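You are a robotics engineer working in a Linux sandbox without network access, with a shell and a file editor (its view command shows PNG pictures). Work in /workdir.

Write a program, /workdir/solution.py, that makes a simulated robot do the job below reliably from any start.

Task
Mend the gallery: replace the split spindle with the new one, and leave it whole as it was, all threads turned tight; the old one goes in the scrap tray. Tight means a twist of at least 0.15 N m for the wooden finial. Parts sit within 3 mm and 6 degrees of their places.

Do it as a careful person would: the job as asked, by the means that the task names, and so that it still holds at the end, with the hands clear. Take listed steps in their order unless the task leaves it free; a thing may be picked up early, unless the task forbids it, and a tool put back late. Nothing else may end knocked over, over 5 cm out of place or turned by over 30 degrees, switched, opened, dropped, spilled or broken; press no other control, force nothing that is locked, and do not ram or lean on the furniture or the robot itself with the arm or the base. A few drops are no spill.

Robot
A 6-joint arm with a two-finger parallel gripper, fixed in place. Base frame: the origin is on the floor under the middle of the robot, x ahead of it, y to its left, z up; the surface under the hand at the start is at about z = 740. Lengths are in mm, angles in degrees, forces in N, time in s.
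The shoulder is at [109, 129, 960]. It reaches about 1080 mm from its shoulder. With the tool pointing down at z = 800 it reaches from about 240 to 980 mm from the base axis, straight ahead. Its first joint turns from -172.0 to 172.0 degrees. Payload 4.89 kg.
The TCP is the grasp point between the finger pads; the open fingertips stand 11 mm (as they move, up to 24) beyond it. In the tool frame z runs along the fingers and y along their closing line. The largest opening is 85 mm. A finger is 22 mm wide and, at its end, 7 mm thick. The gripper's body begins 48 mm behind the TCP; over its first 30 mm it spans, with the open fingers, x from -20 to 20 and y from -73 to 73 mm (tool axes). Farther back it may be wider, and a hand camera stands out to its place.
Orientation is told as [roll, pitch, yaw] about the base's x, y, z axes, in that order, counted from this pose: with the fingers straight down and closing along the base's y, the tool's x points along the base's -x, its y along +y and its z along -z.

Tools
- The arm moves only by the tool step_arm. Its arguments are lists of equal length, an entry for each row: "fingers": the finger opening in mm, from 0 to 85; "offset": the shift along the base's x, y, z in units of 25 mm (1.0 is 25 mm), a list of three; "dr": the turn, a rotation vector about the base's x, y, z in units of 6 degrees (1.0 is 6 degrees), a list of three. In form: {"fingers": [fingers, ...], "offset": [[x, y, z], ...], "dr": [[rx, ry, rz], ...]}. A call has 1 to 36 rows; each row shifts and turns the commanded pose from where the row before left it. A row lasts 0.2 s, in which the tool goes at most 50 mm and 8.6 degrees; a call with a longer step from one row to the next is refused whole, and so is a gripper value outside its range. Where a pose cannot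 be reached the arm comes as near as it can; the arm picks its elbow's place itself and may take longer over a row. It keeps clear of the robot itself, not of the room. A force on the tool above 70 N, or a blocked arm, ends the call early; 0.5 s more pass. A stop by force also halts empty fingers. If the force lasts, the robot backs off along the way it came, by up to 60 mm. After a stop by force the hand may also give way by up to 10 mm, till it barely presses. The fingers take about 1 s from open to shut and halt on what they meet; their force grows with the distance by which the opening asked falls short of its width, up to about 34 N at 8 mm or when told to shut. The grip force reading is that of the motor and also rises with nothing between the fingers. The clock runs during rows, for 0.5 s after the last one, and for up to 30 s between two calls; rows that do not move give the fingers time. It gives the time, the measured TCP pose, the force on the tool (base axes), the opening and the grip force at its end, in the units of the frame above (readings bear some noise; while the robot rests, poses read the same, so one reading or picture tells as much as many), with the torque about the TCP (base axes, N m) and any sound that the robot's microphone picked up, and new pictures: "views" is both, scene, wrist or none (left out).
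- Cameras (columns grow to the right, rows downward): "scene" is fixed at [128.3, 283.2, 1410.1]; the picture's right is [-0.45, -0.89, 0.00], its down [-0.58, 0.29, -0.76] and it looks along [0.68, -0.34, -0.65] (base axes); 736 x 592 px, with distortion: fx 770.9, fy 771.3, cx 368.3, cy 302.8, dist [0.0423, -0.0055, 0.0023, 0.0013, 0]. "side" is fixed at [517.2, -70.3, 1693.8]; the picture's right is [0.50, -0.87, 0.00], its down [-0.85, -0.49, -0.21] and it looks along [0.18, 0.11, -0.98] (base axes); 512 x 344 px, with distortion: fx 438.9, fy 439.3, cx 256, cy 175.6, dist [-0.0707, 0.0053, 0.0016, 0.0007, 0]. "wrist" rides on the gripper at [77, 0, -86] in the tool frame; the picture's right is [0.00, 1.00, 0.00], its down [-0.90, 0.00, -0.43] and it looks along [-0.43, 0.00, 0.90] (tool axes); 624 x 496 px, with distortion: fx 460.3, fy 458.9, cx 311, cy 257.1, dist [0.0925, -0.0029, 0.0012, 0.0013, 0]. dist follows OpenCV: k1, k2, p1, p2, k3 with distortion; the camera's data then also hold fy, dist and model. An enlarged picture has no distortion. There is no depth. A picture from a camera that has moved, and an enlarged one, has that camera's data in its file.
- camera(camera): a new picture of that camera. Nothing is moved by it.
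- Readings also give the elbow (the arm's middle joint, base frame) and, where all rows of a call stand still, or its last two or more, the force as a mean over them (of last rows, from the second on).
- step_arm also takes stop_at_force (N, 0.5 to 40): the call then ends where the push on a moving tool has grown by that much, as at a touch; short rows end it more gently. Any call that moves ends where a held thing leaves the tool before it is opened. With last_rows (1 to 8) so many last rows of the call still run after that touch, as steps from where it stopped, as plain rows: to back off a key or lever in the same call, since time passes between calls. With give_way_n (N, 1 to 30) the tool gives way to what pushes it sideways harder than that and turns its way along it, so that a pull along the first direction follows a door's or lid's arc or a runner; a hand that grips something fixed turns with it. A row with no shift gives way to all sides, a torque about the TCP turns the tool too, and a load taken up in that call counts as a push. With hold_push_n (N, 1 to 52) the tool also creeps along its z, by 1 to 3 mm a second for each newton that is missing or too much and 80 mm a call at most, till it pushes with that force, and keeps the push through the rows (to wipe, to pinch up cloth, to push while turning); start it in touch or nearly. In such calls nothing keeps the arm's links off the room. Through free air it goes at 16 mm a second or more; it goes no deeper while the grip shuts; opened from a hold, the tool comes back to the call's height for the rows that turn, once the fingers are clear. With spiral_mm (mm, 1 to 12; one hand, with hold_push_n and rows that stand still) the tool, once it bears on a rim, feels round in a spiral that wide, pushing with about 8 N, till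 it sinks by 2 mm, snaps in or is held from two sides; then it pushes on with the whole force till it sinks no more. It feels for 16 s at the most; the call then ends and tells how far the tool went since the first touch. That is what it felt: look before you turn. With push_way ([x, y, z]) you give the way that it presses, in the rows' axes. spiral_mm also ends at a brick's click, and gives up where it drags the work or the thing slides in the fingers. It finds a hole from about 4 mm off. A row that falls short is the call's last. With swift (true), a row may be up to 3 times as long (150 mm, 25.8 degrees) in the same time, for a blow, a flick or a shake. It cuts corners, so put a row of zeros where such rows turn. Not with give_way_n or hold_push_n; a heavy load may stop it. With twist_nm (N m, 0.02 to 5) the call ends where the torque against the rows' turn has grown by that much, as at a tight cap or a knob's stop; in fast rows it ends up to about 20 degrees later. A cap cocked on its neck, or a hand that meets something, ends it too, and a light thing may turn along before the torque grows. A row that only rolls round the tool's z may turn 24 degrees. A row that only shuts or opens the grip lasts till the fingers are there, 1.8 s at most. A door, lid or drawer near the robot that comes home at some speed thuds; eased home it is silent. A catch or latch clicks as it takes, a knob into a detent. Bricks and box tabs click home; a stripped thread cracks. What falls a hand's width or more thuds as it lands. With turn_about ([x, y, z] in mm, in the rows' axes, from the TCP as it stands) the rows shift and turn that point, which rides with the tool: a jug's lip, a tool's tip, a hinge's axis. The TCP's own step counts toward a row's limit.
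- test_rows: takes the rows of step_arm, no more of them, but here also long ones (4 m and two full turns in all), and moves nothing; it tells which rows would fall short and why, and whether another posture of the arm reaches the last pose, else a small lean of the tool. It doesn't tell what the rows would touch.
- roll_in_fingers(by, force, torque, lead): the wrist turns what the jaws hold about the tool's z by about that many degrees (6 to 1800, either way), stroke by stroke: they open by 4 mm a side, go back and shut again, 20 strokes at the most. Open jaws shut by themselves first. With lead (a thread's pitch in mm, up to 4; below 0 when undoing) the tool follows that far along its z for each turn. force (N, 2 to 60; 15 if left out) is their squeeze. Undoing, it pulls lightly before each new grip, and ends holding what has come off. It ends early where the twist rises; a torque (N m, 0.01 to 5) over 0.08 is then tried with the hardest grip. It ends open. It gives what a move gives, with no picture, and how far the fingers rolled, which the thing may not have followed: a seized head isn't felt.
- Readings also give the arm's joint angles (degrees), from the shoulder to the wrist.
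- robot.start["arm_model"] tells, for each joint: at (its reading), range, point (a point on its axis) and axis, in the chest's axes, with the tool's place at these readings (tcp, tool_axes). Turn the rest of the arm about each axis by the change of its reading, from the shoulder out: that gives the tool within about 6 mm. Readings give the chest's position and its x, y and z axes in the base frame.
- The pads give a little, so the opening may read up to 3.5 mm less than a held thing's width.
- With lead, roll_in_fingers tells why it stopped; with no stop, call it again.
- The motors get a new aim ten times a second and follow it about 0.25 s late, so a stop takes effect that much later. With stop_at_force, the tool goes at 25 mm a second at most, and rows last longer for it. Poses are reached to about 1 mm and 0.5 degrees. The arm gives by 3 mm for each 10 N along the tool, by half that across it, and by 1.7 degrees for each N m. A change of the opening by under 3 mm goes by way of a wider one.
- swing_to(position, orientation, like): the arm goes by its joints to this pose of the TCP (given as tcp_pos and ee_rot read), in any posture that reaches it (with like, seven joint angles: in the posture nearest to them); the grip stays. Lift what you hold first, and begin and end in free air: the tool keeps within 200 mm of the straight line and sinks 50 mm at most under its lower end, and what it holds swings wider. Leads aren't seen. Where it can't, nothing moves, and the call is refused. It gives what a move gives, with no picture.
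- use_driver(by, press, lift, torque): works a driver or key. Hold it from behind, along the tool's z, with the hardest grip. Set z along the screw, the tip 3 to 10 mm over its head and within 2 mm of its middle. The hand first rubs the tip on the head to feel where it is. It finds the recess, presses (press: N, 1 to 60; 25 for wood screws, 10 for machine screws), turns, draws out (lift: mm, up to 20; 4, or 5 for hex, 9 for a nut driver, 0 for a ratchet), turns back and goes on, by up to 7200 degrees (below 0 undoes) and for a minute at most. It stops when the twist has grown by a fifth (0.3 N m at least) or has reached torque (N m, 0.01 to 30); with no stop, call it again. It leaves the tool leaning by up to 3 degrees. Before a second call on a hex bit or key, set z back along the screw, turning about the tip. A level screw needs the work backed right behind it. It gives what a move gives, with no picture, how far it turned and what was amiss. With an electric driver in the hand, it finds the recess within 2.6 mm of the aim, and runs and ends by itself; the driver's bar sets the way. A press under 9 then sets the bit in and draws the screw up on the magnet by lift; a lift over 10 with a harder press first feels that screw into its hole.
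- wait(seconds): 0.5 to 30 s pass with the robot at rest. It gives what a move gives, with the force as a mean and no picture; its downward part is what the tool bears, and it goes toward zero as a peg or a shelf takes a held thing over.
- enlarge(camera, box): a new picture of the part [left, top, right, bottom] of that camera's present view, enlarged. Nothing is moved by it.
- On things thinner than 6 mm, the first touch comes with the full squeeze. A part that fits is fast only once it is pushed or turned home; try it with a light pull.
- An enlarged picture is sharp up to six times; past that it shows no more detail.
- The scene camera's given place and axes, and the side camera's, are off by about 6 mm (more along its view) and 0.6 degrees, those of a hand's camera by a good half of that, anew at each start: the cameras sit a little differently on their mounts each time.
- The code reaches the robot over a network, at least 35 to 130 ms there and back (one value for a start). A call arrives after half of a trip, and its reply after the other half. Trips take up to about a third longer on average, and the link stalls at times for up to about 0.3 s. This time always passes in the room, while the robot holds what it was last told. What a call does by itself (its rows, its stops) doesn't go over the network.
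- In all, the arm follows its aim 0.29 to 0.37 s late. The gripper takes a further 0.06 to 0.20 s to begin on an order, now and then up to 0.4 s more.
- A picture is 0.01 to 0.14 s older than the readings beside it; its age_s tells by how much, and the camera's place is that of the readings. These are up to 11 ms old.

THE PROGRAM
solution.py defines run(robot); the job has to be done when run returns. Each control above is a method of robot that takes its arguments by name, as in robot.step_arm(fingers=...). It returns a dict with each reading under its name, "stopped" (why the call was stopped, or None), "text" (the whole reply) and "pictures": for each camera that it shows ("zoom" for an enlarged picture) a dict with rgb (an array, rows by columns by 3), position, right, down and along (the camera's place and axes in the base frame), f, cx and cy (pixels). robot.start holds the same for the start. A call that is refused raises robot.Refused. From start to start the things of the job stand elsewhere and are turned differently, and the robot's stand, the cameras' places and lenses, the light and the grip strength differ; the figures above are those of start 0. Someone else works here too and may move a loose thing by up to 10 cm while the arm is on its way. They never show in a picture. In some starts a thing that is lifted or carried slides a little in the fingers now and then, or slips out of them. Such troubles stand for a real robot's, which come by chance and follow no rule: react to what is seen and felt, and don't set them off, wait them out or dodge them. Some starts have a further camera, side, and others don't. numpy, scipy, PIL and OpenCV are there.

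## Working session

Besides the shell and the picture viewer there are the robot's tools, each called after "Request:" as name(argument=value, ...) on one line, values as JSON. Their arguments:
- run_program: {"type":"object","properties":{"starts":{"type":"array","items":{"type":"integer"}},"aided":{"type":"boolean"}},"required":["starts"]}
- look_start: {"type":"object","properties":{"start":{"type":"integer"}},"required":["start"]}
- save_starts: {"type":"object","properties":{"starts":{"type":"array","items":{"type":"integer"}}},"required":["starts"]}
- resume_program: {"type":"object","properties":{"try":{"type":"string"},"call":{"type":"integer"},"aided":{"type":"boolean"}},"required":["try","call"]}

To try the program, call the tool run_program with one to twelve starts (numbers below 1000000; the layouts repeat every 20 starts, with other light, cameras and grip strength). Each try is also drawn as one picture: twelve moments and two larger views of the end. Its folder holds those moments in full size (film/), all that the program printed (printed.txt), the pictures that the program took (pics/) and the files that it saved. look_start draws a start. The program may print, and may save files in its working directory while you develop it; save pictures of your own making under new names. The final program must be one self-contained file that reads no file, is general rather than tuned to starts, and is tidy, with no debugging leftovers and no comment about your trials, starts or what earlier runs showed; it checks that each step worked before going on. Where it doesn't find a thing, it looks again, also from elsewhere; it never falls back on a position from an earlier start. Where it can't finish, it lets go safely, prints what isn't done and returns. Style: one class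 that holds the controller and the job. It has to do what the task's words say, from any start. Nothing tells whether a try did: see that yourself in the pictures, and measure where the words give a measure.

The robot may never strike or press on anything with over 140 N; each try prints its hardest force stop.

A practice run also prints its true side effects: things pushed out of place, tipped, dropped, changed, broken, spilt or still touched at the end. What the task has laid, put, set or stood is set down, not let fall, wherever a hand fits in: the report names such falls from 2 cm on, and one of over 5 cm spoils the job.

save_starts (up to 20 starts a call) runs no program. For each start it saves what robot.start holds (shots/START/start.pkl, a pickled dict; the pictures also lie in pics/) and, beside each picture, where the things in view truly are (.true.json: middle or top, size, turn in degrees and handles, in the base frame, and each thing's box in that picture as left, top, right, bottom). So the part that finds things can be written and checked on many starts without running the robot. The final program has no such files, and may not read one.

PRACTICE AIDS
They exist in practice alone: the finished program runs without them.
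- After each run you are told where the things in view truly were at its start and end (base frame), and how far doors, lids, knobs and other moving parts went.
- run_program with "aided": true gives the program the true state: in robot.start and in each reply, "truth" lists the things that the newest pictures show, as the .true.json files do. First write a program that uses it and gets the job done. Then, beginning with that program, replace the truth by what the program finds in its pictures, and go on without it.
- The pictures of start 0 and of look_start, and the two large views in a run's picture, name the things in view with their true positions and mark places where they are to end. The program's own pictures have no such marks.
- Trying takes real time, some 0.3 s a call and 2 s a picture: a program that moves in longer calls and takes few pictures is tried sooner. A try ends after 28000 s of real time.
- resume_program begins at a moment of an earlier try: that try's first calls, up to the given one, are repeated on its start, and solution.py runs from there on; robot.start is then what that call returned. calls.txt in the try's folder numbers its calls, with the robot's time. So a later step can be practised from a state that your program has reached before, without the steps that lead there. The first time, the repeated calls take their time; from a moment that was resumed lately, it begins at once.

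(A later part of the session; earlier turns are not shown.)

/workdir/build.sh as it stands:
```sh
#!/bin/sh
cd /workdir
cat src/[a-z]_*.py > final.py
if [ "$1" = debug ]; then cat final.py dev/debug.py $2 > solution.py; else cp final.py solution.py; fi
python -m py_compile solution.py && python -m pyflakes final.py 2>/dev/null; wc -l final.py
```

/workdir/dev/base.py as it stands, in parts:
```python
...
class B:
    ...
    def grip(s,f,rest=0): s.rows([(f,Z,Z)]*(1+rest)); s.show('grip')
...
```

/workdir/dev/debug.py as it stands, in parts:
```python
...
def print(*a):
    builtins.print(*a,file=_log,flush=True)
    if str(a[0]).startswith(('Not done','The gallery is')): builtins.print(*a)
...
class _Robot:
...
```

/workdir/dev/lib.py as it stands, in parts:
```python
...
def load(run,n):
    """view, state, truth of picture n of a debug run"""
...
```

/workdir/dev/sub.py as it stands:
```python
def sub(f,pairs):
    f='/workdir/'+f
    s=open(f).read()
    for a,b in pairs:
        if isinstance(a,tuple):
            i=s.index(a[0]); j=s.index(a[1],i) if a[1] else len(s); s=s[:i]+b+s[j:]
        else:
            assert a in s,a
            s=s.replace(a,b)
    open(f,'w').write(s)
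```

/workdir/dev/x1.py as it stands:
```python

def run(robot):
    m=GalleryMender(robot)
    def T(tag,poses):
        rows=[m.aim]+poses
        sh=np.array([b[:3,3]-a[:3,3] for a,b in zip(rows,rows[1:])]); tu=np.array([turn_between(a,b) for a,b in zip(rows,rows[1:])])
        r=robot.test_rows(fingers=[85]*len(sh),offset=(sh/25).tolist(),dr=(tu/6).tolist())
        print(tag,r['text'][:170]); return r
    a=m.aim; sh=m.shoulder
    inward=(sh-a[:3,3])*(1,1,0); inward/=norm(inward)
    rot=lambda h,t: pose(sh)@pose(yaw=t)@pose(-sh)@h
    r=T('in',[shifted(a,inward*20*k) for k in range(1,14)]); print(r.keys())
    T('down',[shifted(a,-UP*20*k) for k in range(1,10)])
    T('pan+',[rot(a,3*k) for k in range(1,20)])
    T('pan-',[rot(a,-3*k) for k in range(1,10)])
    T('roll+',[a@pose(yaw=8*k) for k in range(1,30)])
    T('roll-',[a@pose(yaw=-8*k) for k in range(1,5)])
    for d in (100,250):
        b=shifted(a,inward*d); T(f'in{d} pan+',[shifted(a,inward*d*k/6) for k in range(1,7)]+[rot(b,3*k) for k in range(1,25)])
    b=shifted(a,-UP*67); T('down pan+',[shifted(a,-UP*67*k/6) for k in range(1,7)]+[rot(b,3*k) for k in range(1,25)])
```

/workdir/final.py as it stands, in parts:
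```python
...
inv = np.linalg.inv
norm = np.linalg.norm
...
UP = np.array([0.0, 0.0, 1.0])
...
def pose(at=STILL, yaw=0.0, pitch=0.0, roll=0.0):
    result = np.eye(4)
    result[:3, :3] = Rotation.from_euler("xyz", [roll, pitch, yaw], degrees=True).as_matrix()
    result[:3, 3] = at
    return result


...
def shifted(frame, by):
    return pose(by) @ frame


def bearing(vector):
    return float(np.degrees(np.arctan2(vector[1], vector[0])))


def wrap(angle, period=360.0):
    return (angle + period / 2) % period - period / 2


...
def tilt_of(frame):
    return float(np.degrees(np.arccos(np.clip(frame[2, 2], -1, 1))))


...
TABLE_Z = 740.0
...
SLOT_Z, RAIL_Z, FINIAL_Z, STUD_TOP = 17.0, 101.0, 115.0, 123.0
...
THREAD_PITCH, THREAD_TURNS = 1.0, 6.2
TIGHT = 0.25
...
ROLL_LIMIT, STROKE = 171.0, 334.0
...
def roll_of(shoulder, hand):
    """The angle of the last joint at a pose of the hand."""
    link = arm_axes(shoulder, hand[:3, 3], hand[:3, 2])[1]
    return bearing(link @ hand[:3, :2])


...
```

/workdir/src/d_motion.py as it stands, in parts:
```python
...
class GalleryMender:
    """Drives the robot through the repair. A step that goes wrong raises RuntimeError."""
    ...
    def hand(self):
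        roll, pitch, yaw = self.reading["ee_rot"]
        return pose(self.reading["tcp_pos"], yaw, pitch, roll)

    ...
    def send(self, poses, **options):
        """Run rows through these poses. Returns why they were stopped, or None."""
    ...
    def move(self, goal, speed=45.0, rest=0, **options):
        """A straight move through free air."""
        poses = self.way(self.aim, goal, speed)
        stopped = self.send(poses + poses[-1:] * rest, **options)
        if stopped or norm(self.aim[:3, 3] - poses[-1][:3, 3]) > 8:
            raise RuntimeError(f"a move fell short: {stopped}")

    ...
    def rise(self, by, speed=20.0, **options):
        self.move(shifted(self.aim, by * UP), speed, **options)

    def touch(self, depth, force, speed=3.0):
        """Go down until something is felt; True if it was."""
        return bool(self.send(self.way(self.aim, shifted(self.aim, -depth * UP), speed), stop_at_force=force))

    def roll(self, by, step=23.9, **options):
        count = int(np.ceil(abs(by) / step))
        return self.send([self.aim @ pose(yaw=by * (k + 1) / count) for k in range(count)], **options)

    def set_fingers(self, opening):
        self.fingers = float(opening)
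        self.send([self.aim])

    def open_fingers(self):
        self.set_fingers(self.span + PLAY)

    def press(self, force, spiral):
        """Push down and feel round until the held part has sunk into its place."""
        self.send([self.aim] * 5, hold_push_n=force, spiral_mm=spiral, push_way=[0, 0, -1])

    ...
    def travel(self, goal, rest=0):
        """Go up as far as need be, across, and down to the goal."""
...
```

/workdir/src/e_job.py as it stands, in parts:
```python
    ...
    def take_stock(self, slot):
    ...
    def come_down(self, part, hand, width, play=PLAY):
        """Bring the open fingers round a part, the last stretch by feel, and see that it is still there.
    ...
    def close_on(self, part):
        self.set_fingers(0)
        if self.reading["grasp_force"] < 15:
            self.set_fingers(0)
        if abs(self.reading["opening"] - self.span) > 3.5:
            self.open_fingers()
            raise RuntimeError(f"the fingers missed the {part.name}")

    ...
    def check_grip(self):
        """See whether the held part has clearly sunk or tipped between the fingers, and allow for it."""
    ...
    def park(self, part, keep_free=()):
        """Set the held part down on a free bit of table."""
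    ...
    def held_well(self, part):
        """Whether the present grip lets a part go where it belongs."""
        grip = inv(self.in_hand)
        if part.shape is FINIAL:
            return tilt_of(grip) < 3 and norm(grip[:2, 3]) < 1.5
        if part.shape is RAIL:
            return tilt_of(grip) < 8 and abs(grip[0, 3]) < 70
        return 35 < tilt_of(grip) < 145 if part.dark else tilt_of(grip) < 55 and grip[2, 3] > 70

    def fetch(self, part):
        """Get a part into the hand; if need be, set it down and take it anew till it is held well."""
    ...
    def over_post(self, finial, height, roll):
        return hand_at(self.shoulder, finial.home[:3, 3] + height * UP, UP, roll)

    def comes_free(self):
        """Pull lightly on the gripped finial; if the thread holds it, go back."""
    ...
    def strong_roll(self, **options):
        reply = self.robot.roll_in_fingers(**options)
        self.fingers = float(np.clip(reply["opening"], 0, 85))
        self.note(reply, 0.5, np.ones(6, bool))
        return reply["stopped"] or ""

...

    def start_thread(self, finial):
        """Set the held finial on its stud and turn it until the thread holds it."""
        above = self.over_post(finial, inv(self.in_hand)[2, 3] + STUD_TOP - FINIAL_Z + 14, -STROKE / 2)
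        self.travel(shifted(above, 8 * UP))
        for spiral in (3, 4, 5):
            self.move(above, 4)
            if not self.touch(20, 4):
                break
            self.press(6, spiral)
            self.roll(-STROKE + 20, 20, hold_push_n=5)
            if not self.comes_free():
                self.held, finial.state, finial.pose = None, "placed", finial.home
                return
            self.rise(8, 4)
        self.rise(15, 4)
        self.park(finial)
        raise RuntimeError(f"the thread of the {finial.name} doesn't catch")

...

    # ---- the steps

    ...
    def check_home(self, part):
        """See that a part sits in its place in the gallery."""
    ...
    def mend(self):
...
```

```bash
cd /workdir && python - <<'EOF'
import sys
sys.path.insert(0,'dev')
from sub import sub
s=open('src/e_job.py').read()
a=s.index('    def start_thread(self, finial):'); b=s.index('    # ---- the steps')
new='''    def lower_on_stud(self, finial):
        """Bring the held finial down on its stud; False if none is felt. It must not have shifted in the fingers."""
        self.move(self.over_post(finial, inv(self.in_hand)[2, 3] + STUD_TOP - FINIAL_Z + 14, -STROKE / 2), 4)
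        felt = self.touch(20, 4)
        sunk = finial.pose[2, 3] - TABLE_Z - STUD_TOP
        if sunk > 4:
            self.in_hand = shifted(self.in_hand, -sunk * UP)
            raise RuntimeError(f"the {finial.name} has shifted in the fingers")
        return felt

    def start_thread(self, finial):
        """Set the held finial on its stud and turn it until the thread holds it."""
        self.travel(self.over_post(finial, inv(self.in_hand)[2, 3] + STUD_TOP - FINIAL_Z + 22, -STROKE / 2), rest=1)
        self.check_grip()
        if not self.held_well(finial):
            raise RuntimeError(f"the {finial.name} has shifted in the fingers")
        for spiral in (3, 4, 5):
            if not self.lower_on_stud(finial):
                break
            self.press(6, spiral)
            self.roll(-STROKE + 20, 20, hold_push_n=5)
            if not self.comes_free():
                self.held, finial.state, finial.pose = None, "placed", finial.home
                return
            self.rise(8, 4)
        self.rise(15, 4)
        self.park(finial)
        raise RuntimeError(f"the thread of the {finial.name} doesn't catch")

    def run_down(self, finial):
        """Turn a finial down its stud, stroke by stroke, until the twist rises."""
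        start = self.over_post(finial, 29 + THREAD_TURNS * THREAD_PITCH, -STROKE / 2)
        for _ in range(10):
            self.open_fingers()
            self.roll(roll_of(self.shoulder, self.aim) + STROKE / 2)
            if norm(self.aim[:3, 3] - start[:3, 3]) > 0.3:
                self.move(start, 2)
            self.close_on(finial)
            if self.roll(-STROKE, twist_nm=0.08):
                return

    def tighten(self, finial):
        """Turn a finial down and on with the hardest grip; True if it came tight."""
        self.run_down(finial)
        self.open_fingers()
        self.roll(roll_of(self.shoulder, self.aim))
        self.move(self.over_post(finial, 30, 0), 3)
        return "twist" in self.strong_roll(by=360, force=20, torque=TIGHT, lead=THREAD_PITCH)

    def screw_on(self, finial):
        self.fetch(finial)
        self.start_thread(finial)
        if not any(self.tighten(finial) for _ in range(3)):
            raise RuntimeError(f"the {finial.name} doesn't come tight")
        self.set_fingers(40)
        self.rise(45, 15)
        self.check_home(finial)

'''
s=s[:a]+new+s[b:]
s=s.replace("return tilt_of(grip) < 3 and norm(grip[:2, 3]) < 1.5\n","return tilt_of(grip) < 3 and norm(grip[:2, 3]) < 1.5 and grip[2, 3] < 33\n")
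open('src/e_job.py','w').write(s)
EOF
# what the touch height and the grip height have been so far
grep -h -A1 "pick\['.* finial'" runs/04[01]_*/log.txt runs/039_*/log.txt | grep "pick\[" | grep -v '!' | python -c "
import sys,re
import numpy as np
v=[]
for l in sys.stdin:
    m=re.findall(r'\[ *(-?[\d.]+) +(-?[\d.]+) +(-?[\d.]+) *\] y(-?[\d.]+) t([\d.]+)',l)
    if float(m[0][4])<3: v.append(float(m[0][2])-float(m[1][2]))
print(len(v),np.percentile(v,[0,5,50,95,100]))"
grep -h "touch\[20, 4\]" runs/03[1-9]_*/log.txt runs/04[01]_*/log.txt | python -c "
import sys,re
import numpy as np
v=[float(re.findall(r'hand=\[ *(-?[\d.]+) +(-?[\d.]+) +(-?[\d.]+) *\]',l)[0][2]) for l in sys.stdin]
print(len(v),np.sort(v)[:5],np.sort(v)[-15:])"
cat > dev/exp_tight.py <<'EOF'

def run(robot):
    m=GalleryMender.__new__(GalleryMender)
    st=pickle.load(open('/workdir/runs/041_start820/'+sorted(f for f in __import__('os').listdir('/workdir/runs/041_start820') if f.endswith('.pkl'))[-1],'rb'))[2]
    vars(m).update(st); m.robot=robot; m.reading=robot.start; m.aim=m.hand(); m.held=None
    m.take_stock(-36.0); m.new.state='placed'; m.old.state='lost'
    for f,sgn in zip(m.finials,(1,-1)):
        m.come_down(f,m.over_post(f,30,0),f.width); m.close_on(f)
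        r=robot.wait(seconds=2); builtins.print(f.name,'grip',r['grasp_force'],r['ft_torque'])
        y0=bearing(m.hand()[:,0])
        for k in range(14):
            m.send([m.aim@pose(yaw=sgn*1.5)]*5)
            builtins.print(sgn,round(wrap(bearing(m.hand()[:,0])-y0),1),m.reading['ft_torque'][2],end=' | ')
        builtins.print()
        m.open_fingers(); m.rise(60)
EOF
./build.sh debug dev/exp_tight.py; tail -3 runs/041_start820/calls.txt | cut -c1-200
```

```text
78 [27.2   27.9   28.7   29.315 29.6  ]
122 [147.8 148.1 148.4 148.4 148.5] [151.9 152.  152.1 152.2 152.2 152.4 154.  154.  154.1 154.4 154.7 154.8
 155.  161.2 161.3]
1571 final.py
407 744.8 s step_arm
408 747.2 s step_arm
409 747.3 s camera
```

Request:
resume_program(try="041_start820", call=409, aided=true)

```text
start 820: the program ran to its end; ended at 817 s after 46 calls; force stops 0; side effects: none; picture: runs/042_start820/film.png
truly, at the start (base frame, mm): spindle middle [639.0, 146.0, 803.0], turned -45.0 degrees; spindle middle [491.0, 124.0, 794.0], turned -45.0 degrees; spindle middle [689.0, 95.0, 803.0], turned -45.0 degrees; spindle middle [715.0, 70.0, 803.0], turned -45.0 degrees; spindle middle [740.0, 45.0, 803.0], turned -45.0 degrees; gallery hand rail middle [689.0, 95.0, 848.0], turned -45.0 degrees; wooden finial middle [612.0, 173.0, 875.0], turned -45.0 degrees; wooden finial middle [767.0, 18.0, 875.0], turned -45.0 degrees; split spindle middle [664.0, 121.0, 803.0], turned -45.0 degrees; scrap tray top [810.0, -124.0, 744.0], turned -45.0 degrees
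truly, at the end (base frame, mm): spindle middle [638.0, 146.0, 803.0], turned -45.0 degrees; spindle middle [664.0, 121.0, 803.0], turned -45.0 degrees; spindle middle [689.0, 95.0, 803.0], turned -45.0 degrees; spindle middle [715.0, 70.0, 803.0], turned -45.0 degrees; spindle middle [740.0, 45.0, 803.0], turned -45.0 degrees; gallery hand rail middle [689.0, 95.0, 848.0], turned -45.0 degrees; wooden finial middle [612.0, 173.0, 875.0], turned 128.0 degrees; wooden finial middle [767.0, 18.0, 875.0], turned 170.0 degrees; split spindle middle [809.0, -126.0, 751.0], turned 111.0 degrees; scrap tray top [810.0, -124.0, 744.0], turned -45.0 degrees; gallery leaflet middle [908.0, 177.0, 873.0], turned -61.0 degrees; scrap tray middle [810.0, -124.0, 753.0], turned -45.0 degrees
left finial grip 34.9 [0.22, -0.08, 0.08]
1 1.6 0.03 | 1 3.1 -0.05 | 1 4.5 -0.1 | 1 5.8 -0.06 | 1 7.2 -0.11 | 1 8.8 -0.14 | 1 10.5 -0.11 | 1 11.9 -0.08 | 1 13.4 -0.12 | 1 14.9 -0.04 | 1 16.4 -0.02 | 1 17.8 -0.06 | 1 19.6 -0.05 | 1 21.0 -0.07 | 
right finial grip 34.9 [0.1, 0.13, 0.0]
-1 -0.9 0.03 | -1 -2.9 -0.01 | -1 -4.3 0.03 | -1 -5.7 0.07 | -1 -7.2 0.01 | -1 -8.7 -0.02 | -1 -10.2 0.02 | -1 -11.6 0.14 | -1 -12.9 0.11 | -1 -14.6 0.17 | -1 -16.0 0.2 | -1 -17.6 0.15 | -1 -18.8 0.12 | -1 -20.4 0.16 |
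```

```bash
cd /workdir && cat > dev/exp_tight.py <<'EOF'

def run(robot):
    m=GalleryMender.__new__(GalleryMender)
    st=pickle.load(open('/workdir/runs/041_start820/'+sorted(f for f in __import__('os').listdir('/workdir/runs/041_start820') if f.endswith('.pkl'))[-1],'rb'))[2]
    vars(m).update(st); m.robot=robot; m.reading=robot.start; m.aim=m.hand(); m.held=None
    m.take_stock(-36.0); m.new.state='placed'; m.old.state='lost'
    def tq(n=10):
        return np.mean([robot.wait(seconds=0.5)['ft_torque'][2] for _ in range(n)])
    def tr(f):
        T=robot.camera(camera='wrist')['truth']
        T=[t for t in T if 'finial' in t['name'] and norm(np.array(t['centre'])[:2]-f.home[:2,3])<10]
        return {k:v for k,v in T[0].items() if k in('turn','yaw','centre','turned')} if T else None
    builtins.print([t for t in robot.camera(camera='wrist')['truth'] if 'finial' in t['name']])
    for f,sgn in zip(m.finials,(1,-1)):
        m.come_down(f,m.over_post(f,30,0),f.width)
        builtins.print(f.name,'open',round(tq(),3),tr(f))
        m.close_on(f)
        builtins.print(f.name,'grip',m.reading['grasp_force'],round(tq(),3),tr(f))
        y0=bearing(m.hand()[:,0])
        for k in range(12):
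            m.send([m.aim@pose(yaw=sgn*(2 if sgn>0 else 4))]*5)
            builtins.print(sgn,round(wrap(bearing(m.hand()[:,0])-y0),1),round(tq(),3),tr(f))
        m.open_fingers(); m.rise(60)
EOF
./build.sh debug dev/exp_tight.py
```

```text
1571 final.py
```

Request:
resume_program(try="041_start820", call=409, aided=true)

```text
start 820: the program ran to its end; ended at 1104 s after 349 calls; force stops 0; side effects: none; picture: runs/043_start820/film.png
truly, at the start (base frame, mm): spindle middle [639.0, 146.0, 803.0], turned -45.0 degrees; spindle middle [491.0, 124.0, 794.0], turned -45.0 degrees; spindle middle [689.0, 95.0, 803.0], turned -45.0 degrees; spindle middle [715.0, 70.0, 803.0], turned -45.0 degrees; spindle middle [740.0, 45.0, 803.0], turned -45.0 degrees; gallery hand rail middle [689.0, 95.0, 848.0], turned -45.0 degrees; wooden finial middle [612.0, 173.0, 875.0], turned -45.0 degrees; wooden finial middle [767.0, 18.0, 875.0], turned -45.0 degrees; split spindle middle [664.0, 121.0, 803.0], turned -45.0 degrees; scrap tray top [810.0, -124.0, 744.0], turned -45.0 degrees
truly, at the end (base frame, mm): spindle middle [638.0, 146.0, 803.0], turned -45.0 degrees; spindle middle [664.0, 121.0, 803.0], turned -45.0 degrees; spindle middle [689.0, 95.0, 803.0], turned -45.0 degrees; spindle middle [715.0, 70.0, 803.0], turned -45.0 degrees; spindle middle [740.0, 45.0, 803.0], turned -45.0 degrees; gallery hand rail middle [689.0, 95.0, 848.0], turned -45.0 degrees; wooden finial middle [612.0, 173.0, 875.0], turned 132.0 degrees; wooden finial middle [767.0, 18.0, 875.0], turned 167.0 degrees; split spindle middle [809.0, -126.0, 751.0], turned 111.0 degrees; scrap tray top [810.0, -124.0, 744.0], turned -45.0 degrees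; gallery leaflet middle [908.0, 177.0, 873.0], turned -61.0 degrees; scrap tray middle [810.0, -124.0, 753.0], turned -45.0 degrees
[{'name': 'wooden finial', 'centre': [612.0, 173.0, 875.0], 'size': [24.0, 24.0, 41.0], 'yaw': 113.0, 'tilt': 0, 'foot_top_z': [855.0, 896.0]}, {'name': 'wooden finial', 'centre': [767.0, 18.0, 875.0], 'size': [24.0, 24.0, 41.0], 'yaw': 173.0, 'tilt': 0, 'foot_top_z': [855.0, 896.0]}]
left finial open 0.004 {'centre': [612.0, 173.0, 875.0], 'yaw': 113.0}
left finial grip 34.8 0.065 {'centre': [612.0, 173.0, 875.0], 'yaw': 113.0}
1 2.1 0.069 {'centre': [612.0, 173.0, 875.0], 'yaw': 113.0}
1 4.0 0.004 {'centre': [612.0, 173.0, 875.0], 'yaw': 113.0}
1 6.1 -0.045 {'centre': [612.0, 173.0, 875.0], 'yaw': 114.0}
1 8.1 -0.051 {'centre': [612.0, 173.0, 875.0], 'yaw': 116.0}
1 10.1 -0.043 {'centre': [612.0, 173.0, 875.0], 'yaw': 118.0}
1 12.1 -0.032 {'centre': [612.0, 173.0, 875.0], 'yaw': 120.0}
1 14.0 -0.035 {'centre': [612.0, 173.0, 875.0], 'yaw': 122.0}
1 16.2 -0.035 {'centre': [612.0, 173.0, 875.0], 'yaw': 124.0}
1 18.1 -0.022 {'centre': [612.0, 173.0, 875.0], 'yaw': 126.0}
1 20.2 -0.029 {'centre': [612.0, 173.0, 875.0], 'yaw': 128.0}
1 22.3 -0.009 {'centre': [612.0, 173.0, 875.0], 'yaw': 130.0}
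1 24.1 -0.035 {'centre': [612.0, 173.0, 875.0], 'yaw': 132.0}
right finial open -0.015 {'centre': [767.0, 18.0, 875.0], 'yaw': 173.0}
right finial grip 34.9 -0.003 {'centre': [767.0, 18.0, 875.0], 'yaw': 173.0}
-1 -4.0 -0.05 {'centre': [767.0, 18.0, 875.0], 'yaw': 174.0}
-1 -8.2 -0.079 {'centre': [767.0, 18.0, 875.0], 'yaw': 174.0}
-1 -11.7 0.054 {'centre': [767.0, 18.0, 875.0], 'yaw': 174.0}
-1 -15.9 0.08 {'centre': [767.0, 18.0, 875.0], 'yaw': 172.0}
-1 -19.7 0.14 {'centre': [767.0, 18.0, 875.0], 'yaw': 169.0}
-1 -23.6 0.12 {'centre': [767.0, 18.0, 875.0], 'yaw': 167.0}
-1 -27.7 0.076 {'centre': [767.0, 18.0, 875.0], 'yaw': 167.0}
-1 -31.6 0.033 {'centre': [767.0, 18.0, 875.0], 'yaw': 167.0}
-1 -36.0 -0.022 {'centre': [767.0, 18.0, 875.0], 'yaw': 167.0}
-1 -39.9 -0.063 {'centre': [767.0, 18.0, 875.0], 'yaw': 167.0}
-1 -44.2 -0.09 {'centre': [767.0, 18.0, 875.0], 'yaw': 167.0}
-1 -47.8 -0.006 {'centre': [767.0, 18.0, 875.0], 'yaw': 167.0}
```

```bash
cd /workdir && ls runs | head -30; for d in runs/00[1-9]_*; do echo "== $d $(wc -l < $d/printed.txt)"; grep -i -n "torque\|twist" $d/printed.txt | head -8 | cut -c1-260; done 2>/dev/null | head -90; ls dev
```

```text
002_start0
003_start0
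004_start0
005_start0
006_start0
007_start0
008_start0
009_start0
010_start0
011_start0
012_start0
014_start0
014_start11
014_start15
014_start6
015_start0
015_start16
015_start6
015_start9
016_start0
016_start12
016_start16
016_start2
016_start6
016_start9
017_start101
017_start103
017_start104
017_start105
017_start107
== runs/002_start0 19
8:ft_torque: [-0.03, 0.01, 0.03]
== runs/003_start0 59
10:ft_torque: [-0.01, -0.03, -0.02]
23:ft_torque: [-0.03, 0.02, 0.03]
37:ft_torque: [-0.03, -0.01, -0.01]
51:ft_torque: [-0.04, -0.01, 0.0]
== runs/004_start0 17
5:ft_torque: [0.01, -0.02, 0.03]
15:{'stopped': 'it has come off its thread and is still held', 'time': 219.0, 'tcp_pos': [611.2, 172.4, 898.0], 'ee_rot': [-1.1, 0.0, 155.3], 'force': [0.5, 0.7, -0.3], 'ft_torque': [0.01, -0.02, 0.03], 'opening': 23.0, 'grasp_force': 33.9, 'joint angles': [3.
== runs/005_start0 83
== runs/006_start0 85
== runs/007_start0 40
== runs/008_start0 34
== runs/009_start0 37
base.py
col.py
debug.py
e1.py
e10.py
e2.py
e3.py
e4.py
e5.py
e6.py
e7.py
e8.py
e9.py
ev.sh
exp_tight.py
f.sh
g.sh
inject.py
iv.sh
lib.py
mont.py
rect.py
resume.py
resume.txt
src_017
src_021
src_025
src_028
src_032
src_039
sub.py
t1.py
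t2.py
t3.py
t4.py
t5.py
t6.py
t7.py
t8.py
t9.py
t_case.py
t_grip.py
t_hand.py
t_leaf.py
t_meas.py
t_nom.py
t_plan.py
t_start.py
t_tray.py
t_tray_show.py
tq.py
track.py
x1.py
```

```bash
cd /workdir && cat dev/tq.py | head -40; grep -l "torque\|twist" dev/e*.py dev/x1.py; for d in runs/00[5-9]_* runs/01[0-2]_*; do echo "== $d"; grep -n "roll_in\|twist" $d/solution.py | tail -4 | cut -c1-200; done; cut -c1-200 runs/004_start0/printed.txt | head -14; tail -30 runs/008_start0/printed.txt | cut -c1-200
```

```text
import re,sys
t=open(sys.argv[1]).read().split('\n')
out=[]
for l in t:
    if l.startswith(('elbow','chest','joint')): continue
    if l.startswith('go t'):
        m=re.search(r'r (\[.*?\]).*T (\[.*?\]) o \S+ g \S+(.*)',l); out.append('\n'+m.group(1)+' T'+m.group(2)+m.group(3)[:70])
    elif 'truth' in l: out.append(' '+str(re.findall(r'([\d.]+)\], (-?[\d.]+), \d',l)))
    elif l.startswith('tq'): out.append(' '+l)
    else: out.append('\n'+l[:100])
print(''.join(out))
dev/e10.py
dev/e9.py
dev/exp_tight.py
== runs/005_start0
== runs/006_start0
== runs/007_start0
== runs/008_start0
== runs/009_start0
== runs/010_start0
92:            b.grip(34); b.go(W(u,0,z),y0,w=24); b.grip(0); b.go(yaw=y0-300,w=24,twist_nm=0.1); b.tr('f7','finial')
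94:        r=robot.roll_in_fingers(by=720,force=20,torque=0.22,lead=1.0); b.last=r; print(r['text']); b.sync(); b.f=36; b.tr('f8','finial')
== runs/011_start0
80:        b.grip(0); ok=b.go(yaw=y0-300,w=24,twist_nm=0.08); b.tr('f7','finial')
89:    r=robot.roll_in_fingers(by=1080,force=20,torque=0.22,lead=1.0); b.last=r; print(r['text']); b.sync(); b.f=36; b.tr('f8','finial')
== runs/012_start0
80:        b.grip(0); ok=b.go(yaw=y0-300,w=24,twist_nm=0.08); b.tr('f7','finial')
89:    r=robot.roll_in_fingers(by=1080,force=20,torque=0.22,lead=1.0); b.last=r; print(r['text']); b.sync(); b.f=36; b.tr('f8','finial')
time: 219.0
tcp_pos: [611.2, 172.4, 898.0]
ee_rot: [-1.1, 0.0, 155.3]
force: [0.5, 0.7, -0.3]
ft_torque: [0.01, -0.02, 0.03]
opening: 23.0
grasp_force: 33.9
joint angles: [3.5, 18.8, 0.0, 106.0, 125.3, 89.0, -151.8]
elbow: [195.2, 13.4, 1363.6]
chest position: [0.1, -0.0, 960.0]
chest axes: [[1.0, 0.0, 0.0], [0.0, 1.0, 0.0], [0.0, 0.0, 1.0]]
fingers rolled: -110.0
strokes: 2
stopped: it has come off its thread and is still held 5.5795674324035645
grip t 264.5 uvz [-35.6  -4.3 838. ] err [ 2.2  1.7 -0.1] r [0.3, -44.7, 44.6] F [-0.05 -0.24  0.05] T [-0.04, 0.0, -0.02] o 12.8 g 33.7 
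go t 266.2 uvz [-35.5  -4.2 839.7] err [ 2.3  1.7 -2.4] r [0.3, -44.7, 44.6] F [-0.05  0.14 -0.06] T [-0.02, 0.0, 0.0] o 12.8 g 33.6 
go t 267.8 uvz [-35.5  -4.4 845. ] err [ 2.2  1.6 -1.1] r [0.3, -44.7, 44.6] F [ 0.   -0.14 -0.28] T [0.02, 0.02, 0.01] o 12.8 g 33.2 
go t 269.3 uvz [-36.   -4.5 849.1] err [ 1.8  1.8 -1. ] r [0.3, -44.7, 44.6] F [ 0.22 -0.25  0.15] T [0.03, 0.0, -0.02] o 12.8 g 33.8 
go t 270.9 uvz [-35.8  -4.3 853.2] err [ 2.1  1.8 -0.9] r [0.3, -44.7, 44.6] F [-0.07 -0.23 -0.28] T [-0.01, 0.01, -0.02] o 12.8 g 33.4 
go t 272.0 uvz [-37.   -3.7 872. ] err [ 1.6  3.1 -2.1] r [0.3, -44.7, 44.6] F [-0.3 -0.3 -0.2] T [-0.01, 0.0, -0.04] o 12.8 g 24.4 
   truth [('split ', [-37.5, 0.1, 837.0], -45.0, 0, [791.0, 883.0])]
go t 273.5 uvz [-37.  -59.5 937.9] err [-0.3  1.  -2.1] r [0.3, -44.7, 44.7] F [ 0.4 -1.1 -0.3] T [0.0, 0.05, 0.0] o 12.8 g 33.5 
go t 277.1 uvz [241.4 -34.6 898. ] err [ 4.   2.1 -2. ] r [-0.5, 45.2, 44.8] F [ 0.2 -1.1 -0.4] T [-0.02, -0.01, 0.01] o 12.8 g 33.7 
   truth [('spindl', [-71.4, 0.1, 803.0], -45.0, 0, [757.0, 849.0]), ('spindl', [-160.5, -120.1, 794.0], -45.0, 0, [748.0, 840.0]), ('spindl', [0.0, -0.6, 803.0], -45.0, 0, [757.0, 849.0]), ('spindl',
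go t 278.8 uvz [240.2 -28.  800.1] err [3.  2.7 0.1] r [-0.5, 45.2, 44.6] F [-0.7  1.8 -0.3] T [0.01, 0.0, 0.02] o 12.8 g 33.5 
   truth [('split ', [239.7, -62.1, 795.0], -45.0, 89, [785.0, 806.0])]
go t 282.2 uvz [239.2 -29.3 768.9] err [0. 0. 0.] r [-0.4, 45.3, 44.7] F [-0.7  0.6  0.7] T [0.01, 0.04, -0.01] o 12.8 g 33.9 stopped in row 13: the force on the tool changed by as much as was asked; 
   truth [('split ', [239.7, -63.6, 765.0], -45.0, 89, [754.0, 775.0])]
go t 283.5 uvz [239.7 -29.2 770. ] err [ 0.4 -0.3 -0.4] r [-0.5, 45.2, 44.6] F [-1.   0.2 -0.1] T [-0.03, -0.02, -0.02] o 12.8 g 33.6 
grip t 284.9 uvz [240.  -29.6 770. ] err [ 0.3 -0.8 -0.4] r [0.2, 45.4, 45.1] F [-0.29  0.13 -0.03] T [-0.02, 0.01, -0.01] o 30.2 g 0.1 
   truth [('split ', [239.7, -62.1, 751.0], -39.0, 91, [742.0, 760.0])]
go t 286.6 uvz [238.1 -30.5 895.4] err [ -1.7  -0.1 -25. ] r [-0.2, 44.9, 45.0] F [-0.3 -0.3 -0.5] T [0.02, 0.01, 0.03] o 30.2 g 0.0 
   truth [('split ', [239.7, -62.1, 751.0], -39.0, 91, [742.0, 760.0])]
go t 289.4 uvz [-36.   -2.  897.7] err [ -1.4  -1.4 -22.3] r [-0.3, -0.3, 45.0] F [-0.1  0.2  0.3] T [-0.03, 0.03, 0.0] o 39.9 g 0.1 
go t 292.9 uvz [-161.3 -122.   893.9] err [ -2.3  -0.5 -26.1] r [-0.1, -0.5, -44.9] F [-0.1 -0.3  0.3] T [-0.01, -0.04, -0.03] o 39.9 g 0.1 
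go t 294.2 uvz [-161.4 -119.8  839. ] err [ -0.8   1.2 -26. ] r [-0.2, -0.4, -44.8] F [ 0.8  0.4 -0.2] T [-0.02, 0.02, -0.03] o 39.9 g 0.0 
go t 296.3 uvz [-161.2 -121.7  807.8] err [ -2.   -0.3 -26.2] r [-0.2, -0.4, -44.8] F [-0.1 -0.1 -0.6] T [0.01, 0.02, -0.01] o 39.9 g 0.0 
grip t 298.3 uvz [-161.2 -120.7  808.2] err [ -1.3   0.4 -25.8] r [0.2, -0.4, -44.8] F [ 1.64  1.39 -0.11] T [0.08, -0.13, 0.04] o 13.6 g 33.6 
go t 300.0 uvz [-161.3 -120.8  812.2] err [ -1.5   0.4 -25.8] r [0.2, -0.5, -44.8] F [ 2.65  2.05 -1.08] T [0.1, -0.14, 0.0] o 13.6 g 34.2 
go t 301.5 uvz [-161.5 -120.6  816.1] err [ -1.4   0.7 -25.9] r [0.0, -0.4, -44.8] F [ 1.4   0.72 -0.68] T [0.02, -0.06, 0.0] o 13.6 g 33.2 
go t 303.1 uvz [-161.3 -121.   820.3] err [ -1.6   0.2 -25.7] r [-0.2, -0.4, -44.8] F [-0.03 -0.15 -0.03] T [0.0, 0.01, 0.01] o 13.6 g 34.5 
go t 304.6 uvz [-161.4 -121.   824.2] err [ -1.7   0.3 -25.8] r [-0.2, -0.4, -44.8] F [-0.38 -0.04 -0.13] T [0.01, 0.01, 0.0] o 13.6 g 34.2 
go t 305.7 uvz [-163.8 -121.   874.5] err [ -3.4   2.  -25.5] r [-0.2, -0.4, -44.8] F [ 0.1 -0.5  0.1] T [-0.01, -0.02, -0.02] o 13.6 g 34.2 
   truth [('spindl', [-71.4, 0.1, 803.0], -45.0, 0, [757.0, 849.0]), ('spindl', [-162.6, -120.8, 860.0], -45.0, 0, [814.0, 906.0]), ('spindl', [0.0, -0.6, 803.0], -45.0, 0, [757.0, 849.0]), ('spindl',
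```

```bash
cd /workdir && sed -n 78,100p runs/012_start0/solution.py | cut -c1-220; python dev/tq.py runs/012_start0/printed.txt | cut -c1-210 | tail -48
```

```text
    b.go(W(u,0,910),y0,0,f=36,v=5); fix(b,2); b.go(W(u,0,885),v=5)
    for k in range(5):
        b.grip(0); ok=b.go(yaw=y0-300,w=24,twist_nm=0.08); b.tr('f7','finial')
        if not ok: break
        b.grip(34); b.go(yaw=y0,w=24)
    print('tq',tq(b))
    for k in range(14):
        b.go(yaw=b.yaw-2,w=1); print('tq',tq(b,3)); b.tr('f7','finial')
    b.grip(36); b.by([0,0,50],v=15)
    u=-110
    b.go(W(u,0,935),40,0); b.go(W(u,0,885),v=5)
    r=robot.roll_in_fingers(by=1080,force=20,torque=0.22,lead=1.0); b.last=r; print(r['text']); b.sync(); b.f=36; b.tr('f8','finial')
    b.grip(0)
    for k in range(8):
        b.go(yaw=b.yaw-1,w=1); print('tq',tq(b,3)); b.tr('f7','finial')
    b.grip(36);b.grip(0)
    for k in range(12):
        b.go(yaw=b.yaw+1.5,w=1); print('tq',tq(b,3)); b.tr('f7','finial')
    b.grip(36); b.by([0,0,50],v=15)
[ 0.1  0.3 -0.2] T[0.01, -0.02, 0.25]  tq 0.097 [('877.0', '155.0'), ('875.0', '-41.0')]
[ 0.2  0.3 -0.2] T[-0.02, -0.03, 0.26]  tq 0.083 [('877.0', '155.0'), ('875.0', '-42.0')]
[ 0.1  0.1 -0.2] T[0.05, 0.13, 0.29]  tq 0.147 [('877.0', '155.0'), ('875.0', '-43.0')]
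[ 0.1  0.1 -0.2] T[0.05, 0.09, 0.29]  tq 0.143 [('877.0', '155.0'), ('875.0', '-45.0')]
[ 0.1  0.1 -0.2] T[0.03, -0.03, 0.26]  tq 0.157 [('877.0', '155.0'), ('875.0', '-46.0')]
[ 0.2  0.1 -0.2] T[-0.08, -0.11, 0.33]  tq 0.157 [('877.0', '155.0'), ('875.0', '-48.0')]
[ 0.2  0.1 -0.2] T[0.1, 0.03, 0.29]  tq 0.147 [('877.0', '155.0'), ('875.0', '-49.0')]
grip t 670.3 uvz [110.    0.7 883.7] err [ 0.2  0.1 -0.3] r [0.0, -0.3, -129.2] F [ 0.26 -0.32 -0.02
[-1.1  0.7  0.2] T[0.01, 0.02, -0.03] 
[-0.3  0.5 -1.2] T[0.01, -0.01, 0.0] 
[-0.3  0.5 -1.2] T[-0.01, -0.01, 0.0] 
time: 727.0
tcp_pos: [611.5, 173.3, 883.3]
ee_rot: [0.0, -0.3, 6.3]
force: [0.2, -0.1, -0.5]
mean force: [-0.03, 0.16, 0.0]
ft_torque: [-0.01, 0.01, 0.01]
opening: 35.0
grasp_force: 0.1
fingers rolled: 557.0
strokes: 6
stopped: the twist at the wrist rose to the torque asked for [('875.0', '-39.0'), ('875.0', '-49.0')]
grip t 728.5 uvz [-110.1   -0.1  883.3] err [0. 0. 0.] r [0.0, -0.3, 6.4] F [ 0.01 -0.1   0.12] T [-
[0. 0. 0.] T[-0.15, 0.01, 0.22]  tq 0.06 [('875.0', '-39.0'), ('875.0', '-49.0')]
[0. 0. 0.] T[0.1, 0.02, 0.14]  tq 0.097 [('875.0', '-40.0'), ('875.0', '-49.0')]
[0. 0. 0.] T[-0.13, -0.03, 0.27]  tq 0.06 [('875.0', '-41.0'), ('875.0', '-49.0')]
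[0. 0. 0.] T[-0.12, -0.04, 0.23]  tq 0.09 [('875.0', '-42.0'), ('875.0', '-49.0')]
[0. 0. 0.] T[0.02, 0.12, 0.2]  tq 0.08 [('875.0', '-42.0'), ('875.0', '-49.0')]
[0. 0. 0.] T[-0.12, 0.01, 0.22]  tq 0.067 [('875.0', '-43.0'), ('875.0', '-49.0')]
[0.1 0.1 0. ] T[0.04, 0.09, 0.23]  tq 0.08 [('875.0', '-44.0'), ('875.0', '-49.0')]
[0.1 0.1 0. ] T[0.18, -0.07, 0.21]  tq 0.097 [('875.0', '-44.0'), ('875.0', '-49.0')]
grip t 761.2 uvz [-110.1    0.1  883.3] err [0.1 0.1 0. ] r [0.0, -0.3, -1.4] F [-0.17 -0.17 -0.11] 
grip t 762.6 uvz [-110.1    0.   883.3] err [0.1 0.  0. ] r [0.0, -0.3, -1.5] F [ 0.01 -0.03  0.3 ] 
[0.1 0.  0.1] T[-0.09, -0.02, -0.2]  tq 0.003 [('875.0', '-44.0'), ('875.0', '-49.0')]
[0.1 0.  0.1] T[0.02, 0.1, -0.22]  tq -0.093 [('875.0', '-44.0'), ('875.0', '-49.0')]
[0.3 0.  0. ] T[0.06, 0.0, -0.25]  tq -0.033 [('875.0', '-43.0'), ('875.0', '-49.0')]
[ 0.4 -0.2 -0.1] T[-0.13, -0.08, -0.23]  tq -0.05 [('875.0', '-42.0'), ('875.0', '-49.0')]
[ 0.4 -0.2 -0.1] T[0.03, -0.01, -0.2]  tq -0.043 [('875.0', '-41.0'), ('875.0', '-49.0')]
[ 0.4 -0.2 -0.1] T[-0.23, -0.14, -0.15]  tq -0.063 [('875.0', '-39.0'), ('875.0', '-49.0')]
[ 0.4 -0.2 -0.1] T[0.09, 0.02, -0.2]  tq -0.087 [('875.0', '-38.0'), ('875.0', '-49.0')]
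[ 0.4 -0.2 -0.1] T[-0.14, -0.01, -0.12]  tq -0.033 [('875.0', '-36.0'), ('875.0', '-49.0')]
[ 0.4 -0.1 -0.1] T[0.17, 0.03, -0.12]  tq -0.023 [('875.0', '-35.0'), ('875.0', '-49.0')]
[ 0.4 -0.1 -0.1] T[-0.13, -0.04, -0.08]  tq -0.043 [('875.0', '-33.0'), ('875.0', '-49.0')]
[ 0.4 -0.1 -0.1] T[-0.05, -0.02, -0.08]  tq -0.047 [('875.0', '-31.0'), ('875.0', '-49.0')]
[ 0.4 -0.1 -0.1] T[-0.05, -0.05, -0.07]  tq -0.02 [('875.0', '-30.0'), ('875.0', '-49.0')]
grip t 813.6 uvz [-109.8    0.1  883.2] err [ 0.4 -0.1 -0.1] r [0.1, -0.4, 16.4] F [-0.02 -0.1   0.1
[-0.1  0.  -0.7] T[0.05, 0.01, -0.03] 
```

```bash
cd /workdir && cat > dev/exp_tight.py <<'EOF'

def run(robot):
    m=GalleryMender.__new__(GalleryMender)
    st=pickle.load(open('/workdir/runs/041_start820/'+sorted(f for f in __import__('os').listdir('/workdir/runs/041_start820') if f.endswith('.pkl'))[-1],'rb'))[2]
    vars(m).update(st); m.robot=robot; m.reading=robot.start; m.aim=m.hand(); m.held=None
    m.take_stock(-36.0); m.new.state='placed'; m.old.state='lost'
    def tr(f):
        T=robot.camera(camera='wrist')['truth']
        return [t['yaw'] for t in T if 'finial' in t['name'] and norm(np.array(t['centre'])[:2]-f.home[:2,3])<10]
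    for f in m.finials:
        m.come_down(f,m.over_post(f,30,0),f.width)
        for sgn,n in ((-1,3),(1,10)):
            m.close_on(f)
            out=[f"{f.name} {'tighten' if sgn<0 else 'undo'} from {tr(f)}:"]
            for k in range(n):
                m.send([m.aim@pose(yaw=sgn*(j+1)) for j in range(2)])
                out.append(f"{m.reading['ft_torque'][2]} {tr(f)}")
            builtins.print(*out)
            m.open_fingers()
        m.rise(60)
EOF
./build.sh debug dev/exp_tight.py
```

```text
1571 final.py
```

Request:
resume_program(try="041_start820", call=409, aided=true)

```text
start 820: the program ran to its end; ended at 802 s after 76 calls; force stops 0; side effects: none; picture: runs/044_start820/film.png
truly, at the start (base frame, mm): spindle middle [639.0, 146.0, 803.0], turned -45.0 degrees; spindle middle [491.0, 124.0, 794.0], turned -45.0 degrees; spindle middle [689.0, 95.0, 803.0], turned -45.0 degrees; spindle middle [715.0, 70.0, 803.0], turned -45.0 degrees; spindle middle [740.0, 45.0, 803.0], turned -45.0 degrees; gallery hand rail middle [689.0, 95.0, 848.0], turned -45.0 degrees; wooden finial middle [612.0, 173.0, 875.0], turned -45.0 degrees; wooden finial middle [767.0, 18.0, 875.0], turned -45.0 degrees; split spindle middle [664.0, 121.0, 803.0], turned -45.0 degrees; scrap tray top [810.0, -124.0, 744.0], turned -45.0 degrees
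truly, at the end (base frame, mm): spindle middle [638.0, 146.0, 803.0], turned -45.0 degrees; spindle middle [664.0, 121.0, 803.0], turned -45.0 degrees; spindle middle [689.0, 95.0, 803.0], turned -45.0 degrees; spindle middle [715.0, 70.0, 803.0], turned -45.0 degrees; spindle middle [740.0, 45.0, 803.0], turned -45.0 degrees; gallery hand rail middle [689.0, 95.0, 848.0], turned -45.0 degrees; wooden finial middle [612.0, 173.0, 875.0], turned 119.0 degrees; wooden finial middle [767.0, 18.0, 875.0], turned -168.0 degrees; split spindle middle [809.0, -126.0, 751.0], turned 111.0 degrees; scrap tray top [810.0, -124.0, 744.0], turned -45.0 degrees; gallery leaflet middle [908.0, 177.0, 873.0], turned -61.0 degrees; scrap tray middle [810.0, -124.0, 753.0], turned -45.0 degrees
left finial tighten from [113.0]: 0.29 [112.0] 0.35 [110.0] 0.36 [109.0]
left finial undo from [108.0]: -0.05 [108.0] -0.1 [109.0] -0.16 [109.0] -0.18 [109.0] -0.26 [110.0] -0.22 [111.0] -0.2 [113.0] -0.26 [115.0] -0.18 [117.0] -0.09 [119.0]
right finial tighten from [173.0]: 0.08 [173.0] 0.14 [173.0] 0.11 [173.0]
right finial undo from [173.0]: -0.26 [175.0] -0.22 [177.0] -0.19 [178.0] -0.16 [-180.0] -0.14 [-178.0] -0.13 [-176.0] -0.11 [-174.0] -0.07 [-172.0] -0.08 [-170.0] -0.08 [-168.0]
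```

```bash
cd /workdir && cat > dev/exp_tight.py <<'EOF'

def run(robot):
    r=_Robot(robot); m=r.m=GalleryMender(r); m.mend(); m.robot=robot
    def tr(f):
        T=robot.camera(camera='wrist')['truth']
        return [t['yaw'] for t in T if 'finial' in t['name'] and norm(np.array(t['centre'])[:2]-f.home[:2,3])<10][0]
    for f in m.finials:
        if f.state!='placed': continue
        m.come_down(f,m.over_post(f,30,0),f.width)
        y0=tr(f); m.close_on(f); out=[]
        for k in range(12):
            m.send([m.aim@pose(yaw=j+1) for j in range(2)])
            out.append((m.reading['ft_torque'][2],wrap(tr(f)-y0)))
            if out[-1][1]>=6: break
        print('TIGHT',f.name,' '.join(f"{-a:.2f}@{b:.0f}" for a,b in out))
        m.open_fingers(); m.rise(60)
EOF
./build.sh debug dev/exp_tight.py
```

```text
1571 final.py
```

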